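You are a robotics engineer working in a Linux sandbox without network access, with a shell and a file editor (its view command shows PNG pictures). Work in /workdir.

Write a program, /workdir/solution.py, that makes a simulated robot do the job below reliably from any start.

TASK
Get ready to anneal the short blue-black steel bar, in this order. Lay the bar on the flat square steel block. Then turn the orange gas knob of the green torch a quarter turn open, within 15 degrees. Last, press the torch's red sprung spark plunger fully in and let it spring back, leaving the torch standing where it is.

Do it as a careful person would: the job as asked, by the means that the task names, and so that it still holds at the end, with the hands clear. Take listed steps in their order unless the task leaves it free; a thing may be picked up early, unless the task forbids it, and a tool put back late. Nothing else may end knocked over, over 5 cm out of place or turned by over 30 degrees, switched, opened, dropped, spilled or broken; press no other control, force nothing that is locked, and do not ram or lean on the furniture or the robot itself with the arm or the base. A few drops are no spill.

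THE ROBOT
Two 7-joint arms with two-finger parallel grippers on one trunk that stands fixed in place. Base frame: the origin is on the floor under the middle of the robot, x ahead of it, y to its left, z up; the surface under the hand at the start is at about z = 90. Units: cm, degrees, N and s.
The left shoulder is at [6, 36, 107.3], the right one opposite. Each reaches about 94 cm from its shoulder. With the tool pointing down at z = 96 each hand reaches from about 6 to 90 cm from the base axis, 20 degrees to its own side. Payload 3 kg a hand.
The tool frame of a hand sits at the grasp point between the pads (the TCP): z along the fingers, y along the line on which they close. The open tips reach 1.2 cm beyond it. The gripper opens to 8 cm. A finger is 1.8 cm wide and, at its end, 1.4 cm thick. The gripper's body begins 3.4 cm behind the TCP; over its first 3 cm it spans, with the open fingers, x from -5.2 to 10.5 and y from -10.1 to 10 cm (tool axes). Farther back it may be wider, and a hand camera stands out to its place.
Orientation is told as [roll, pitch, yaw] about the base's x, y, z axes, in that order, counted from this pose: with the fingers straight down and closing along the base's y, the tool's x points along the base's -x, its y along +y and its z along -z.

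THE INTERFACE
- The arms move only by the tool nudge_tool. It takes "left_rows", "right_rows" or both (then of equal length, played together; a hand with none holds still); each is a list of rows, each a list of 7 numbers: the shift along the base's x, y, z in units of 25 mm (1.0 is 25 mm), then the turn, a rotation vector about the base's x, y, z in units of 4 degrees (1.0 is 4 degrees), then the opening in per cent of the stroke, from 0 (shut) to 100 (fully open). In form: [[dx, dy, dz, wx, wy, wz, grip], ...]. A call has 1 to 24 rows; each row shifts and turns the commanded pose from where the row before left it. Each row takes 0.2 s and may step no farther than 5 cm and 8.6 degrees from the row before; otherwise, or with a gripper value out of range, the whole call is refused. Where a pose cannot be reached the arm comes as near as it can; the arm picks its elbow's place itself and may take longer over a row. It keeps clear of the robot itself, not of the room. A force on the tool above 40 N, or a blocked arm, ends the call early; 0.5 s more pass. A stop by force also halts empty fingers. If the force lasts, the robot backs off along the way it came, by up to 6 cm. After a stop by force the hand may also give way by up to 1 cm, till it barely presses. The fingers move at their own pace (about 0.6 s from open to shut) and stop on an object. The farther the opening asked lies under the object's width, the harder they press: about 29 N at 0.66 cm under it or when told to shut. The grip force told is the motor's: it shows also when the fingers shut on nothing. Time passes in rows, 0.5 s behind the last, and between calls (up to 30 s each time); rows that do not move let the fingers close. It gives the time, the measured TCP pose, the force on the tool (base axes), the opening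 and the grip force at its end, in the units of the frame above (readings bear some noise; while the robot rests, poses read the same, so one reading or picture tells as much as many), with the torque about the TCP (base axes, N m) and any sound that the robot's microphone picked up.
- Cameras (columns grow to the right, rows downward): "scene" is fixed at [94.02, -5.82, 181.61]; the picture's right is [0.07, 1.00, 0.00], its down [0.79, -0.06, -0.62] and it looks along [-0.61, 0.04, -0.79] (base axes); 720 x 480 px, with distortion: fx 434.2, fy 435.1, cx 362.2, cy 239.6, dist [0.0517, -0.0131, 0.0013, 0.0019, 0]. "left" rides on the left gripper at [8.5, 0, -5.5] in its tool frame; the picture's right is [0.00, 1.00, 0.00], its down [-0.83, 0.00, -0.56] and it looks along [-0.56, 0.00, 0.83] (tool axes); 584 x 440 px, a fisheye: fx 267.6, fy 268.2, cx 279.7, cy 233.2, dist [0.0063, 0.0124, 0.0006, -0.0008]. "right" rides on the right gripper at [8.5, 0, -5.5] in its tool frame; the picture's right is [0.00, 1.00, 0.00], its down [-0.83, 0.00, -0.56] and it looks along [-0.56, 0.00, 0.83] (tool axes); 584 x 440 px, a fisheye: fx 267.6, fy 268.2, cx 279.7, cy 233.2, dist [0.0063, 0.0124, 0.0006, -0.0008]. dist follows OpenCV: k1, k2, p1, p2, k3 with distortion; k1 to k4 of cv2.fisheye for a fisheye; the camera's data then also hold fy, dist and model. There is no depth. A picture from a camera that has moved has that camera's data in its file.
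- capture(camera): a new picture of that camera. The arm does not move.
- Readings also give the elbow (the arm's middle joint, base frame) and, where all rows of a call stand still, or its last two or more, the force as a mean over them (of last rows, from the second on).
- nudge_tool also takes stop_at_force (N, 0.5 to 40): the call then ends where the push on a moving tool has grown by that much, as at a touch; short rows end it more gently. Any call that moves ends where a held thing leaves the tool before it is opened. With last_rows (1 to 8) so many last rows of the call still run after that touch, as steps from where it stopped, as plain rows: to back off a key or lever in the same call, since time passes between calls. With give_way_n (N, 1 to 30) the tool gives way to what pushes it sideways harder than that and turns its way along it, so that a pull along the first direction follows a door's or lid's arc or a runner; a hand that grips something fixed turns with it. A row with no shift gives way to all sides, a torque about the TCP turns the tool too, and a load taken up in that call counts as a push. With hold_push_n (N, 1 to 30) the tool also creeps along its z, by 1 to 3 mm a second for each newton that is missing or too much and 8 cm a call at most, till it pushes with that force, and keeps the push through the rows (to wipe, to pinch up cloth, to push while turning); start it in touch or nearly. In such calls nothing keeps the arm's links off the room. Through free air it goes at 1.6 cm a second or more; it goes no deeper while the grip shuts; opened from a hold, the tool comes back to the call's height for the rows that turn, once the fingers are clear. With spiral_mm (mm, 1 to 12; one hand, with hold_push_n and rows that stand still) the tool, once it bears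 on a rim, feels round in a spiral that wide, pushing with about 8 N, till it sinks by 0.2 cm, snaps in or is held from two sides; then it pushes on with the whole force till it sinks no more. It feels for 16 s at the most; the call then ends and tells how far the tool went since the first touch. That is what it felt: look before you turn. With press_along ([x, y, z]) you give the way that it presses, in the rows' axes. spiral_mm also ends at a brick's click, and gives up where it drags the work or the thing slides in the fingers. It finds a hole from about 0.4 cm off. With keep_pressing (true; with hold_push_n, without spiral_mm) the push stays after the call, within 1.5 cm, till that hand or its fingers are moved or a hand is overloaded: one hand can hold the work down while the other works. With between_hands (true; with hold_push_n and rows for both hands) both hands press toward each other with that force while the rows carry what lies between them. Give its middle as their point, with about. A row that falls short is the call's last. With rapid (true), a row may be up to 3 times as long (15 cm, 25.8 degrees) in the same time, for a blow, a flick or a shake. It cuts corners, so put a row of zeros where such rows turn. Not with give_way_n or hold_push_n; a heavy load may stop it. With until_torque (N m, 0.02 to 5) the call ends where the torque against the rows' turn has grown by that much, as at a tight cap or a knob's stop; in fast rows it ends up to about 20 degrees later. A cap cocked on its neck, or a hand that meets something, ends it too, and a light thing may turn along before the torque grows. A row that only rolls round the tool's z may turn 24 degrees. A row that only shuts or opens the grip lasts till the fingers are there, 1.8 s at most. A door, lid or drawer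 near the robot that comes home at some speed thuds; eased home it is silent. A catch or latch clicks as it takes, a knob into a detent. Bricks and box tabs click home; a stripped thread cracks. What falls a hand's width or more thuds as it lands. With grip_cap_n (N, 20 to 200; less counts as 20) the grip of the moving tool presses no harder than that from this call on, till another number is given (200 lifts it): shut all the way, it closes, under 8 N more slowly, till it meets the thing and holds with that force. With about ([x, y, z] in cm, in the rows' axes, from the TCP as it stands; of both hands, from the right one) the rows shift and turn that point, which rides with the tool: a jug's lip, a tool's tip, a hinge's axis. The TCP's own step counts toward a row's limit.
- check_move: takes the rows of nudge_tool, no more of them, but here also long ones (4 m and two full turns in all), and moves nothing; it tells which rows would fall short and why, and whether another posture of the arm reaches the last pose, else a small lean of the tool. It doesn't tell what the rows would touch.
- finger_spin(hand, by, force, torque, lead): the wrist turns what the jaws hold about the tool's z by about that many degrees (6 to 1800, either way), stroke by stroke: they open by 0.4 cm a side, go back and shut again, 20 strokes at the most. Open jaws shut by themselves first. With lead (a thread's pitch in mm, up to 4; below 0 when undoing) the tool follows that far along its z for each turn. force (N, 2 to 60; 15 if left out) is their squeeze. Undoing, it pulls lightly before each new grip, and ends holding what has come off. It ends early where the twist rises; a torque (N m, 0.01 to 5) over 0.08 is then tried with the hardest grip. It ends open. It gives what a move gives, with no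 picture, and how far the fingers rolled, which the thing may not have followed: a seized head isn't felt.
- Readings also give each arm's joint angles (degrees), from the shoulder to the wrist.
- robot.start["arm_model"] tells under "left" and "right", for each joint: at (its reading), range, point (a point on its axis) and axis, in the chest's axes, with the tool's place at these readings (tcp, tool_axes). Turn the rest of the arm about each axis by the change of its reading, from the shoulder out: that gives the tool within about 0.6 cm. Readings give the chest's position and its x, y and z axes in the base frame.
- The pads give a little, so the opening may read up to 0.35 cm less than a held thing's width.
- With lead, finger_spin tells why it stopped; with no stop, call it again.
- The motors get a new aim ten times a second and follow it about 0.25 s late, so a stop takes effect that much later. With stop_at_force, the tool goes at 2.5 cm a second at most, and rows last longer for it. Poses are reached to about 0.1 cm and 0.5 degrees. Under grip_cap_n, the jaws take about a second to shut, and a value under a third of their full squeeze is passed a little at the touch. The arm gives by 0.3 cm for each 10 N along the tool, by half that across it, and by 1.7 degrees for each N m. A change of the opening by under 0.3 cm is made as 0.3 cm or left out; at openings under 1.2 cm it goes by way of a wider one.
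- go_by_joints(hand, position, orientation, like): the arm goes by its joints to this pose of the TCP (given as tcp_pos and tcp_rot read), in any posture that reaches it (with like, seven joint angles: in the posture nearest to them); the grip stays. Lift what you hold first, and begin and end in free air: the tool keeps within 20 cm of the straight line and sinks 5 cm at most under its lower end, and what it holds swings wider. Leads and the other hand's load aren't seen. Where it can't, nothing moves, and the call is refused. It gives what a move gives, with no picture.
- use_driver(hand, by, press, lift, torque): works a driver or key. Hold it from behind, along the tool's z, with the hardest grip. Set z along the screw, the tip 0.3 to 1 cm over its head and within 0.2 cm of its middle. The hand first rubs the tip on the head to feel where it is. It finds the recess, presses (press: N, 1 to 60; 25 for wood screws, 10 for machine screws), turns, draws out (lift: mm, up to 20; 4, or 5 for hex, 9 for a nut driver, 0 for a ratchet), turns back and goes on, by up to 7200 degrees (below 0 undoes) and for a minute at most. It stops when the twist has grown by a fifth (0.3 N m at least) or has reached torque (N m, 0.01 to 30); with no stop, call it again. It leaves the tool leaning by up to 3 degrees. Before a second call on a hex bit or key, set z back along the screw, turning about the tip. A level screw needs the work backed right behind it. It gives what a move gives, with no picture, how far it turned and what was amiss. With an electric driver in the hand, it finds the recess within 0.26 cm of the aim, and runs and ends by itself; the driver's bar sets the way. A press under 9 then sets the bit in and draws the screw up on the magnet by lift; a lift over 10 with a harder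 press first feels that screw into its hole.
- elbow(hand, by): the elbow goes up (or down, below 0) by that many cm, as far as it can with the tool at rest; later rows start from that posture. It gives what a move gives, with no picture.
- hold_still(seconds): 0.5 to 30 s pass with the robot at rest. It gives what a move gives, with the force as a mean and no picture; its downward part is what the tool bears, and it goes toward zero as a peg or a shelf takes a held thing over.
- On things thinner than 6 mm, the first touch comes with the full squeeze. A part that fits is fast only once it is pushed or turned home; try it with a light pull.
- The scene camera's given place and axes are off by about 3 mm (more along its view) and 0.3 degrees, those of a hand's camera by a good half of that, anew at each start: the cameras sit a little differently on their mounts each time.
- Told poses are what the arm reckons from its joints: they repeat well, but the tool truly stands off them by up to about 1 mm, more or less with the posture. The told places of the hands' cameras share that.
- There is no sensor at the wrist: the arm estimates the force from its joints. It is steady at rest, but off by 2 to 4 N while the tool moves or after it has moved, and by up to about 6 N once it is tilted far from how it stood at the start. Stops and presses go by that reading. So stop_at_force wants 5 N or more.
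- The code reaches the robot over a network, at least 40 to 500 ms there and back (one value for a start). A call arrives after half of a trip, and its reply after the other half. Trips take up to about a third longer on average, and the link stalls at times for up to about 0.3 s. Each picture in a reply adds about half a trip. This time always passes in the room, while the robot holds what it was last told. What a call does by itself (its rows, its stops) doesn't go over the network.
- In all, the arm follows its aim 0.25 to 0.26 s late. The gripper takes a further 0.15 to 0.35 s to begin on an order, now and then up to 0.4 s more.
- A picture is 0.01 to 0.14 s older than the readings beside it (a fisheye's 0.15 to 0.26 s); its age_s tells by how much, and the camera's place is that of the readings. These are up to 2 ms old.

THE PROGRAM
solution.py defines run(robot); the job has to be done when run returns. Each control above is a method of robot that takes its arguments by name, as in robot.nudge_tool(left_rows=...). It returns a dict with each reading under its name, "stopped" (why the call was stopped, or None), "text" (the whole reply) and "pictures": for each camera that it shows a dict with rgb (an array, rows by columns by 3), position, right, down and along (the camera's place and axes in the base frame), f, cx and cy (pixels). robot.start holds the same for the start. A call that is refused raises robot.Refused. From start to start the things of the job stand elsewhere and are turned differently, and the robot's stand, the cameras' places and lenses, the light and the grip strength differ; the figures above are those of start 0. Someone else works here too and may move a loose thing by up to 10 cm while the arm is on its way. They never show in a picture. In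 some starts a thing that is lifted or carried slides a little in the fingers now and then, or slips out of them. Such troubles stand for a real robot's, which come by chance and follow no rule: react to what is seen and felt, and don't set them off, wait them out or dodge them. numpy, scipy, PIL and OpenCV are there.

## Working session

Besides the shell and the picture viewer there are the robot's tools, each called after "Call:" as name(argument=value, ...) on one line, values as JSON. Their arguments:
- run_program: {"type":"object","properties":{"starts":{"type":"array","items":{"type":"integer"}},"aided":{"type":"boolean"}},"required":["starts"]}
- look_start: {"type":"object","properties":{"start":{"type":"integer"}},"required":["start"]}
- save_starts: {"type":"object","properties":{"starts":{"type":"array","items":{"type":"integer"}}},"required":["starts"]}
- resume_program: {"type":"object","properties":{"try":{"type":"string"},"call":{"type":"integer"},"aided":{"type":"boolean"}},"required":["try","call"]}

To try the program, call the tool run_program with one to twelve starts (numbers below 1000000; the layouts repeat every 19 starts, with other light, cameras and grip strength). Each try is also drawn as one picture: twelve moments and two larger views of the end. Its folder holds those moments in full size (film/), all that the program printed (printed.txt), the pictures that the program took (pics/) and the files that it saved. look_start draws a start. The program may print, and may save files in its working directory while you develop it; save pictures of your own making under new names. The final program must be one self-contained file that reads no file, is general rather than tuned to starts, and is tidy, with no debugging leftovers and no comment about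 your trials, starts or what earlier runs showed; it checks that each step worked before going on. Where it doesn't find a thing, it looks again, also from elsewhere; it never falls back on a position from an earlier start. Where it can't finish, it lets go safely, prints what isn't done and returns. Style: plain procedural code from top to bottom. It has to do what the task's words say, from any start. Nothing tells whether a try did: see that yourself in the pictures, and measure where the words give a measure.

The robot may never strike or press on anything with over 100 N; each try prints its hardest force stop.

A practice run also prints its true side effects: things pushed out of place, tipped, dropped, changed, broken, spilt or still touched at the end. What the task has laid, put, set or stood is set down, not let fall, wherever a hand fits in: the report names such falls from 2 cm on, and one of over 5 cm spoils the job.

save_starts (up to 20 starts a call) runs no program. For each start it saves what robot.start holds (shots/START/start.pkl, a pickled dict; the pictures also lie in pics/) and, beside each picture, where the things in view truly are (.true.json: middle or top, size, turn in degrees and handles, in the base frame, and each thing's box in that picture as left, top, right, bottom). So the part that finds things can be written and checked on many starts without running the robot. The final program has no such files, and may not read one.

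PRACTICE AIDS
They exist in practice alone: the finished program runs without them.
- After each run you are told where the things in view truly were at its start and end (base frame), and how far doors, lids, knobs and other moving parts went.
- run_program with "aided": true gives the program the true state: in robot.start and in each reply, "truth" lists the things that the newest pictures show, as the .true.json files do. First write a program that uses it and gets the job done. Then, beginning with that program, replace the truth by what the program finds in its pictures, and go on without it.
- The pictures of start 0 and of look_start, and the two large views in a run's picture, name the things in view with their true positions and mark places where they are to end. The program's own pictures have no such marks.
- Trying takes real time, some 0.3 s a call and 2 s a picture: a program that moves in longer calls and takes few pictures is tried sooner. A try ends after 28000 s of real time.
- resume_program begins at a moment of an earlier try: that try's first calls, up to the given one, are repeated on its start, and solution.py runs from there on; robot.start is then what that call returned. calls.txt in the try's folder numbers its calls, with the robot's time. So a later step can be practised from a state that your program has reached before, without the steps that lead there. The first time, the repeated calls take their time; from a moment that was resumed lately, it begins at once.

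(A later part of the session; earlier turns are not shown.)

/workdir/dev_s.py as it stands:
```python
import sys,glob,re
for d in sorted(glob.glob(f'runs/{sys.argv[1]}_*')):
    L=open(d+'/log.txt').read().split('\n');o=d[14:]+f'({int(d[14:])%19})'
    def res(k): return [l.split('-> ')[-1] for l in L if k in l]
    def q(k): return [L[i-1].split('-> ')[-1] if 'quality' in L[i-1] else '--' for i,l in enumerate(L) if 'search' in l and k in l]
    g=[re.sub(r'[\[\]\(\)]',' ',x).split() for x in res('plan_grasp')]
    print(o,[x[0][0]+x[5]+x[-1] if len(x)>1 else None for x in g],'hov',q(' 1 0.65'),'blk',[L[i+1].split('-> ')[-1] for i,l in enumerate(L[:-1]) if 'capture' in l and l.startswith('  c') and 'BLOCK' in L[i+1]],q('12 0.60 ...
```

Call:
run_program(starts=[383,386,384,387,388,389,390,392,394,397,398,381])

```text
start 383: the program ran to its end; ended at 97 s after 47 calls; force stops 0; side effects: none; picture: runs/017_start383/film.png
truly, at the start (base frame, cm): blued steel bar middle [48.9, 7.9, 90.7], turned -153.0 degrees; steel bench block top [74.4, -3.0, 92.0], turned 64.0 degrees; gas knob middle [50.5, -10.0, 105.6], turned to 0.0 degrees (shut 0.0, open 90.0); spark button middle [50.5, -7.3, 102.5], slid to -0.0 (shut 0.0, open 0.5); butane torch middle [50.5, -11.7, 97.2], turned -90.0 degrees
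truly, at the end (base frame, cm): blued steel bar middle [74.5, -3.3, 92.7], turned 176.0 degrees; steel bench block top [74.4, -3.0, 92.0], turned 64.0 degrees; gas knob middle [50.5, -10.1, 105.6], turned to 89.8 degrees (shut 0.0, open 90.0); spark button middle [50.6, -7.4, 102.5], slid to -0.0 (shut 0.0, open 0.5)
truly, parts that move: gas knob turns from 0 (shut) to 90 (open) degrees: 0 at the start, 0 to 89.8 on the way, 89.8 at the end; spark button slides from 0 (shut) to 5 (open) mm: -0 at the start, -0 to 5 on the way, -0 at the end; chain-nose pliers handle turns from 0 (shut) to 28 (open) degrees: 0 at the start, 0 to 0 on the way, 0 at the end
Done.

start 386: the program ran to its end; ended at 131 s after 62 calls; force stops 0; side effects: the machine was left at fault (fault torch); picture: runs/017_start386/film.png
truly, at the start (base frame, cm): blued steel bar middle [35.9, 31.4, 90.7], turned 14.0 degrees; steel bench block top [62.6, 13.2, 92.0], turned -150.0 degrees; gas knob middle [45.5, -10.0, 105.6], turned to 0.0 degrees (shut 0.0, open 90.0); spark button middle [45.5, -7.3, 102.5], slid to -0.0 (shut 0.0, open 0.5); butane torch middle [45.5, -11.7, 97.2], turned -90.0 degrees; binding wire spool middle [61.0, -22.5, 92.5], turned -90.0 degrees
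truly, at the end (base frame, cm): blued steel bar middle [62.9, 13.1, 92.7], turned 58.0 degrees; steel bench block top [62.6, 13.2, 92.0], turned -150.0 degrees; gas knob middle [45.6, -10.2, 105.6], turned to 89.6 degrees (shut 0.0, open 90.0); spark button middle [45.6, -7.5, 102.5], slid to -0.0 (shut 0.0, open 0.5)
truly, parts that move: gas knob turns from 0 (shut) to 90 (open) degrees: 0 at the start, 0 to 89.6 on the way, 89.6 at the end; spark button slides from 0 (shut) to 5 (open) mm: -0 at the start, -0 to 5 on the way, -0 at the end; chain-nose pliers handle turns from 0 (shut) to 28 (open) degrees: 0 at the start, 0 to 0 on the way, 0 at the end
Done.

start 384: the program ran to its end; ended at 91 s after 46 calls; force stops 0; side effects: none; picture: runs/017_start384/film.png
truly, at the start (base frame, cm): blued steel bar middle [28.1, 5.6, 90.7], turned 108.0 degrees; steel bench block top [52.6, -1.9, 92.0], turned -46.0 degrees; gas knob middle [40.5, -5.0, 105.6], turned to 0.0 degrees (shut 0.0, open 90.0); spark button middle [40.5, -2.3, 102.5], slid to -0.0 (shut 0.0, open 0.5); medium doming die middle [56.0, 32.0, 92.6], turned -90.0 degrees; binding wire spool middle [56.0, -17.5, 92.5], turned -90.0 degrees; silver ring middle [56.7, -26.3, 90.6], turned -90.0 degrees; hand file middle [63.0, -27.5, 91.1], turned -86.0 degrees; silver ring middle [54.3, -26.3, 90.6], turned -90.0 degrees; silver ring middle [57.5, -28.7, 90.6], turned -90.0 degrees; parts dish middle [55.5, -28.0, 90.9], turned -90.0 degrees; silver ring middle [53.5, -28.7, 90.6], turned -90.0 degrees; silver ring middle [55.5, -30.1, 90.6], turned -90.0 degrees; butane torch middle [40.5, -6.7, 97.2], turned -90.0 degrees
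truly, at the end (base frame, cm): blued steel bar middle [52.4, -2.0, 92.7], turned 32.0 degrees; steel bench block top [52.6, -1.9, 92.0], turned -46.0 degrees; gas knob middle [40.5, -5.1, 105.6], turned to 89.7 degrees (shut 0.0, open 90.0); spark button middle [40.6, -2.4, 102.5], slid to -0.0 (shut 0.0, open 0.5); medium ball punch middle [56.0, 51.6, 95.5], turned -90.0 degrees
truly, parts that move: gas knob turns from 0 (shut) to 90 (open) degrees: 0 at the start, 0 to 89.7 on the way, 89.7 at the end; spark button slides from 0 (shut) to 5 (open) mm: -0 at the start, -0 to 5 on the way, -0 at the end; chain-nose pliers handle turns from 0 (shut) to 28 (open) degrees: 0 at the start, 0 to 0 on the way, 0 at the end
Done.

start 387: the program ran to its end; ended at 108 s after 46 calls; force stops 0; side effects: none; picture: runs/017_start387/film.png
truly, at the start (base frame, cm): blued steel bar middle [49.2, 23.9, 90.7], turned -89.0 degrees; steel bench block top [63.8, 18.6, 92.0], turned 72.0 degrees; gas knob middle [50.5, -5.0, 105.6], turned to 0.0 degrees (shut 0.0, open 90.0); spark button middle [50.5, -2.3, 102.5], slid to -0.0 (shut 0.0, open 0.5); butane torch middle [50.5, -6.7, 97.2], turned -90.0 degrees
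truly, at the end (base frame, cm): blued steel bar middle [63.9, 18.8, 92.7], turned 61.0 degrees; steel bench block top [63.8, 18.6, 92.0], turned 72.0 degrees; gas knob middle [50.5, -5.0, 105.6], turned to 89.9 degrees (shut 0.0, open 90.0); spark button middle [50.6, -2.3, 102.5], slid to -0.0 (shut 0.0, open 0.5)
truly, parts that move: gas knob turns from 0 (shut) to 90 (open) degrees: 0 at the start, 0 to 89.9 on the way, 89.9 at the end; spark button slides from 0 (shut) to 5 (open) mm: -0 at the start, -0 to 5 on the way, -0 at the end; chain-nose pliers handle turns from 0 (shut) to 28 (open) degrees: 0 at the start, 0 to 0 on the way, 0 at the end
Done.

start 388: the program ran to its end; ended at 97 s after 44 calls; force stops 0; side effects: none; picture: runs/017_start388/film.png
truly, at the start (base frame, cm): blued steel bar middle [29.9, 7.8, 90.7], turned 147.0 degrees; steel bench block top [63.0, -9.9, 92.0], turned 113.0 degrees; gas knob middle [40.5, -10.0, 105.6], turned to 0.0 degrees (shut 0.0, open 90.0); spark button middle [40.5, -7.3, 102.5], slid to -0.0 (shut 0.0, open 0.5)
truly, at the end (base frame, cm): blued steel bar middle [63.0, -9.6, 92.7], turned 27.0 degrees; steel bench block top [63.0, -9.9, 92.0], turned 113.0 degrees; gas knob middle [40.5, -10.0, 105.6], turned to 90.0 degrees (shut 0.0, open 90.0); spark button middle [40.5, -7.3, 102.5], slid to -0.0 (shut 0.0, open 0.5); medium ball punch middle [56.0, 46.6, 95.5], turned -90.0 degrees; small ball punch middle [56.0, 51.8, 95.3], turned -90.0 degrees
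truly, parts that move: gas knob turns from 0 (shut) to 90 (open) degrees: 0 at the start, 0 to 90 on the way, 90 at the end; spark button slides from 0 (shut) to 5 (open) mm: -0 at the start, -0 to 5 on the way, -0 at the end; chain-nose pliers handle turns from 0 (shut) to 28 (open) degrees: 0 at the start, 0 to 0 on the way, 0 at the end
Done.

start 389: the program ran to its end; ended at 133 s after 61 calls; force stops 0; side effects: the machine was left at fault (fault torch); picture: runs/017_start389/film.png
truly, at the start (base frame, cm): blued steel bar middle [46.2, 26.2, 90.7], turned 98.0 degrees; steel bench block top [72.4, 0.5, 92.0], turned 24.0 degrees; gas knob middle [50.5, -5.0, 105.6], turned to 0.0 degrees (shut 0.0, open 90.0); spark button middle [50.5, -2.3, 102.5], slid to -0.0 (shut 0.0, open 0.5); butane torch middle [50.5, -6.7, 97.2], turned -90.0 degrees; medium doming die middle [66.0, 32.0, 92.6], turned -90.0 degrees; medium ball punch middle [66.0, 51.6, 95.5], turned -90.0 degrees
truly, at the end (base frame, cm): blued steel bar middle [72.7, 0.4, 92.7], turned 114.0 degrees; steel bench block top [72.4, 0.5, 92.0], turned 24.0 degrees; gas knob middle [50.4, -5.4, 105.6], turned to 85.4 degrees (shut 0.0, open 90.0); spark button middle [50.3, -2.7, 102.5], slid to -0.0 (shut 0.0, open 0.5)
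truly, parts that move: gas knob turns from 0 (shut) to 90 (open) degrees: 0 at the start, 0 to 89.1 on the way, 85.4 at the end; spark button slides from 0 (shut) to 5 (open) mm: -0 at the start, -0 to 5 on the way, -0 at the end; chain-nose pliers handle turns from 0 (shut) to 28 (open) degrees: 0 at the start, 0 to 0 on the way, 0 at the end
Done.

start 390: the program ran to its end; ended at 89 s after 44 calls; force stops 0; side effects: none; picture: runs/017_start390/film.png
truly, at the start (base frame, cm): blued steel bar middle [41.4, 6.4, 90.7], turned 9.0 degrees; steel bench block top [59.3, 0.2, 92.0], turned 12.0 degrees; gas knob middle [45.5, -10.0, 105.6], turned to 0.0 degrees (shut 0.0, open 90.0); spark button middle [45.5, -7.3, 102.5], slid to -0.0 (shut 0.0, open 0.5)
truly, at the end (base frame, cm): blued steel bar middle [59.1, 0.3, 92.7], turned -81.0 degrees; steel bench block top [59.3, 0.2, 92.0], turned 12.0 degrees; gas knob middle [45.5, -10.1, 105.6], turned to 88.5 degrees (shut 0.0, open 90.0); spark button middle [45.5, -7.4, 102.5], slid to -0.0 (shut 0.0, open 0.5)
truly, parts that move: gas knob turns from 0 (shut) to 90 (open) degrees: 0 at the start, 0 to 88.5 on the way, 88.5 at the end; spark button slides from 0 (shut) to 5 (open) mm: -0 at the start, -0 to 5 on the way, -0 at the end; chain-nose pliers handle turns from 0 (shut) to 28 (open) degrees: 0 at the start, 0 to 0 on the way, 0 at the end
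Done.

start 392: the program ran to its end; ended at 278 s after 121 calls; force stops 0; side effects: the machine was left at fault (fault torch); picture: runs/017_start392/film.png
truly, at the start (base frame, cm): blued steel bar middle [31.0, 26.9, 90.7], turned -78.0 degrees; steel bench block top [54.3, -1.4, 92.0], turned -79.0 degrees; gas knob middle [40.5, -10.0, 105.6], turned to 0.0 degrees (shut 0.0, open 90.0); spark button middle [40.5, -7.3, 102.5], slid to -0.0 (shut 0.0, open 0.5); butane torch middle [40.5, -11.7, 97.2], turned -90.0 degrees; binding wire spool middle [56.0, -22.5, 92.5], turned -90.0 degrees; medium doming die middle [56.0, 27.0, 92.6], turned -90.0 degrees; hand file middle [63.0, -32.5, 91.1], turned -86.0 degrees
truly, at the end (base frame, cm): blued steel bar middle [54.2, -1.8, 92.7], turned -153.0 degrees; steel bench block top [54.3, -1.4, 92.0], turned -79.0 degrees; gas knob middle [40.5, -9.8, 105.6], turned to 2.1 degrees (shut 0.0, open 90.0); spark button middle [40.4, -7.1, 102.5], slid to -0.0 (shut 0.0, open 0.5); medium ball punch middle [56.0, 46.6, 95.5], turned -90.0 degrees; small ball punch middle [56.0, 51.8, 95.3], turned -90.0 degrees
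truly, parts that move: gas knob turns from 0 (shut) to 90 (open) degrees: 0 at the start, 0 to 90 on the way, 2.1 at the end; spark button slides from 0 (shut) to 5 (open) mm: -0 at the start, -0 to -0 on the way, -0 at the end; chain-nose pliers handle turns from 0 (shut) to 28 (open) degrees: 0 at the start, 0 to 0 on the way, 0 at the end
Not done: open the gas knob; press the spark plunger

start 394: the program ran to its end; ended at 98 s after 44 calls; force stops 0; side effects: none; picture: runs/017_start394/film.png
truly, at the start (base frame, cm): blued steel bar middle [34.3, 9.3, 90.7], turned -10.0 degrees; steel bench block top [62.4, 3.4, 92.0], turned -132.0 degrees; gas knob middle [45.5, -5.0, 105.6], turned to 0.0 degrees (shut 0.0, open 90.0); spark button middle [45.5, -2.3, 102.5], slid to -0.0 (shut 0.0, open 0.5); butane torch middle [45.5, -6.7, 97.2], turned -90.0 degrees
truly, at the end (base frame, cm): blued steel bar middle [62.5, 3.4, 92.7], turned -129.0 degrees; steel bench block top [62.4, 3.4, 92.0], turned -132.0 degrees; gas knob middle [45.5, -5.0, 105.6], turned to 90.0 degrees (shut 0.0, open 90.0); spark button middle [45.5, -2.2, 102.5], slid to -0.0 (shut 0.0, open 0.5)
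truly, parts that move: gas knob turns from 0 (shut) to 90 (open) degrees: 0 at the start, 0 to 90 on the way, 90 at the end; spark button slides from 0 (shut) to 5 (open) mm: -0 at the start, -0 to 5 on the way, -0 at the end; chain-nose pliers handle turns from 0 (shut) to 28 (open) degrees: 0 at the start, 0 to 0 on the way, 0 at the end
Done.

start 397: the program ran to its end; ended at 114 s after 50 calls; force stops 0; side effects: none; picture: runs/017_start397/film.png
truly, at the start (base frame, cm): blued steel bar middle [43.1, 29.0, 90.7], turned 107.0 degrees; steel bench block top [58.0, 8.1, 92.0], turned -16.0 degrees; gas knob middle [45.5, -5.0, 105.6], turned to 0.0 degrees (shut 0.0, open 90.0); spark button middle [45.5, -2.3, 102.5], slid to -0.0 (shut 0.0, open 0.5); butane torch middle [45.5, -6.7, 97.2], turned -90.0 degrees; binding wire spool middle [61.0, -17.5, 92.5], turned -90.0 degrees
truly, at the end (base frame, cm): blued steel bar middle [58.1, 7.9, 92.7], turned 78.0 degrees; steel bench block top [58.0, 8.1, 92.0], turned -16.0 degrees; gas knob middle [45.5, -5.1, 105.6], turned to 89.4 degrees (shut 0.0, open 90.0); spark button middle [45.5, -2.4, 102.5], slid to -0.0 (shut 0.0, open 0.5)
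truly, parts that move: gas knob turns from 0 (shut) to 90 (open) degrees: 0 at the start, 0 to 89.5 on the way, 89.4 at the end; spark button slides from 0 (shut) to 5 (open) mm: -0 at the start, -0 to 5 on the way, -0 at the end; chain-nose pliers handle turns from 0 (shut) to 28 (open) degrees: 0 at the start, 0 to 0 on the way, 0 at the end
Done.

start 398: the program ran to its end; ended at 155 s after 69 calls; force stops 0; side effects: none; picture: runs/017_start398/film.png
truly, at the start (base frame, cm): blued steel bar middle [42.6, 21.8, 90.7], turned -51.0 degrees; steel bench block top [55.5, -9.6, 92.0], turned -178.0 degrees; gas knob middle [40.5, -10.0, 105.6], turned to 0.0 degrees (shut 0.0, open 90.0); spark button middle [40.5, -7.3, 102.5], slid to -0.0 (shut 0.0, open 0.5); butane torch middle [40.5, -11.7, 97.2], turned -90.0 degrees; binding wire spool middle [56.0, -22.5, 92.5], turned -90.0 degrees; steel bench block middle [55.5, -9.6, 91.0], turned -172.0 degrees
truly, at the end (base frame, cm): blued steel bar middle [55.4, -9.5, 92.7], turned 85.0 degrees; steel bench block top [55.5, -9.6, 92.0], turned -178.0 degrees; gas knob middle [40.5, -10.0, 105.6], turned to 87.8 degrees (shut 0.0, open 90.0); spark button middle [40.5, -7.3, 102.5], slid to -0.0 (shut 0.0, open 0.5); medium ball punch middle [56.0, 46.6, 95.5], turned -90.0 degrees; small ball punch middle [56.0, 51.8, 95.3], turned -90.0 degrees
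truly, parts that move: gas knob turns from 0 (shut) to 90 (open) degrees: 0 at the start, 0 to 87.8 on the way, 87.8 at the end; spark button slides from 0 (shut) to 5 (open) mm: -0 at the start, -0 to 5 on the way, -0 at the end; chain-nose pliers handle turns from 0 (shut) to 28 (open) degrees: 0 at the start, 0 to 0 on the way, 0 at the end
Done.

start 381: the program ran to its end; ended at 208 s after 105 calls; force stops 0; side effects: the machine was left at fault (fault torch); picture: runs/017_start381/film.png
truly, at the start (base frame, cm): blued steel bar middle [40.3, 8.5, 90.7], turned -100.0 degrees; steel bench block top [65.3, -17.2, 92.0], turned -75.0 degrees; gas knob middle [45.5, -15.0, 105.6], turned to 0.0 degrees (shut 0.0, open 90.0); spark button middle [45.5, -12.3, 102.5], slid to -0.0 (shut 0.0, open 0.5); medium doming die middle [61.0, 22.0, 92.6], turned -90.0 degrees; butane torch middle [45.5, -16.7, 97.2], turned -90.0 degrees
truly, at the end (base frame, cm): blued steel bar middle [65.3, -17.1, 92.7], turned -176.0 degrees; steel bench block top [65.3, -17.2, 92.0], turned -75.0 degrees; gas knob middle [45.5, -15.1, 105.6], turned to 89.9 degrees (shut 0.0, open 90.0); spark button middle [45.6, -12.4, 102.5], slid to -0.0 (shut 0.0, open 0.5)
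truly, parts that move: gas knob turns from 0 (shut) to 90 (open) degrees: 0 at the start, 0 to 90 on the way, 89.9 at the end; spark button slides from 0 (shut) to 5 (open) mm: -0 at the start, -0 to 5 on the way, -0 at the end; chain-nose pliers handle turns from 0 (shut) to 28 (open) degrees: 0 at the start, 0 to 0 on the way, 0 at the end
Done.
```

```bash
cd /workdir && python dev_s.py 017 | tr -d "'"
```

```text
381(1) [r0.1.50] hov [0.96] blk [0.69] [0.99] laid [0.82] head -- in [--, --, 0.67] fl [0.12, 0.12, 1.00] [(8.00 False), (8.00 False), (5.00 True)] [-1, 0, 89, 0, 89, 0, 90, 89] stops []
383(3) [l0.6.20] hov [0.99] blk [0.69] [0.99] laid [0.84] head 0.87 in [0.90] fl [0.95] [(5.03 True)] [0, -1, 89, 90] stops [R(t35.6 False w7.96 F[-0.2, -0.4, -0.1]  ), R(t42.7 False w7.96 F[0.0, -1.3, -0.3]  )]
384(4) [l0.1.50] hov [0.97] blk [0.70] [0.97] laid [0.94] head 0.89 in [0.85] fl [1.00] [(5.04 True)] [1, -2, 88, 89] stops []
386(6) [l0.1.50] hov [0.93] blk [0.68] [0.98] laid [0.94] head 0.89 in [--, 0.79] fl [0.11, 1.00] [(8.00 False), (5.04 True)] [1, 0, 87, 2, 91, 90] stops []
387(7) [l0.1.50] hov [0.89] blk [0.68] [0.91] laid [0.95] head 0.88 in [0.80] fl [0.98] [(5.05 True)] [0, -1, 90, 90] stops []
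388(8) [l0.1.50] hov [1.00] blk [0.70] [0.99] laid [0.90] head 0.84 in [0.87] fl [1.00] [(5.03 True)] [0, 0, 91, 90] stops []
389(9) [l0.1.50] hov [0.94] blk [0.69] [0.96] laid [0.98] head 0.87 in [--, 0.78] fl [0.12, 1.00] [(8.00 False), (5.03 True)] [1, -1, 89, 4, 85, 84] stops []
390(10) [l0.6.20] hov [1.00] blk [0.69] [0.98] laid [0.95] head 0.88 in [0.78] fl [1.00] [(5.03 True)] [1, -1, 88, 88] stops []
392(12) [l0.1.50] hov [0.88] blk [0.69] [0.97] laid [0.96] head -- in [--, --, --, --, --] fl [0.11, 0.13, 0.13, 0.13, 0.12] [(8.00 False), (8.00 False), (8.00 False), (8.00 False), (8.00 False)] [0, 0, 88, 0, 88, 1, 90, 0, 89, -1, 89, 2] stops [R(t32.9 False w1.47 F[-0.4, 0.6, 0.3] stopped in row 9 (left, R(t34.5 False w1.47 F[-0.1, 0.9, 0.4] stopped in row 3 (left]
394(14) [l0.1.50] hov [0.97] blk [0.69] [1.00] laid [0.93] head 0.83 in [0.88] fl [1.00] [(5.02 True)] [0, -1, 89, 91] stops []
397(17) [l0.1.50] hov [0.99] blk [0.70] [1.00] laid [0.94] head -- in [0.95] fl [1.00] [(5.01 True)] [0, 1, 89, 90] stops []
398(18) [l0.6.20] hov [1.00] blk [0.69] [0.97] laid [0.87] head -- in [0.81] fl [1.00] [(5.02 True)] [-1, -1, 87, 87] stops []
```

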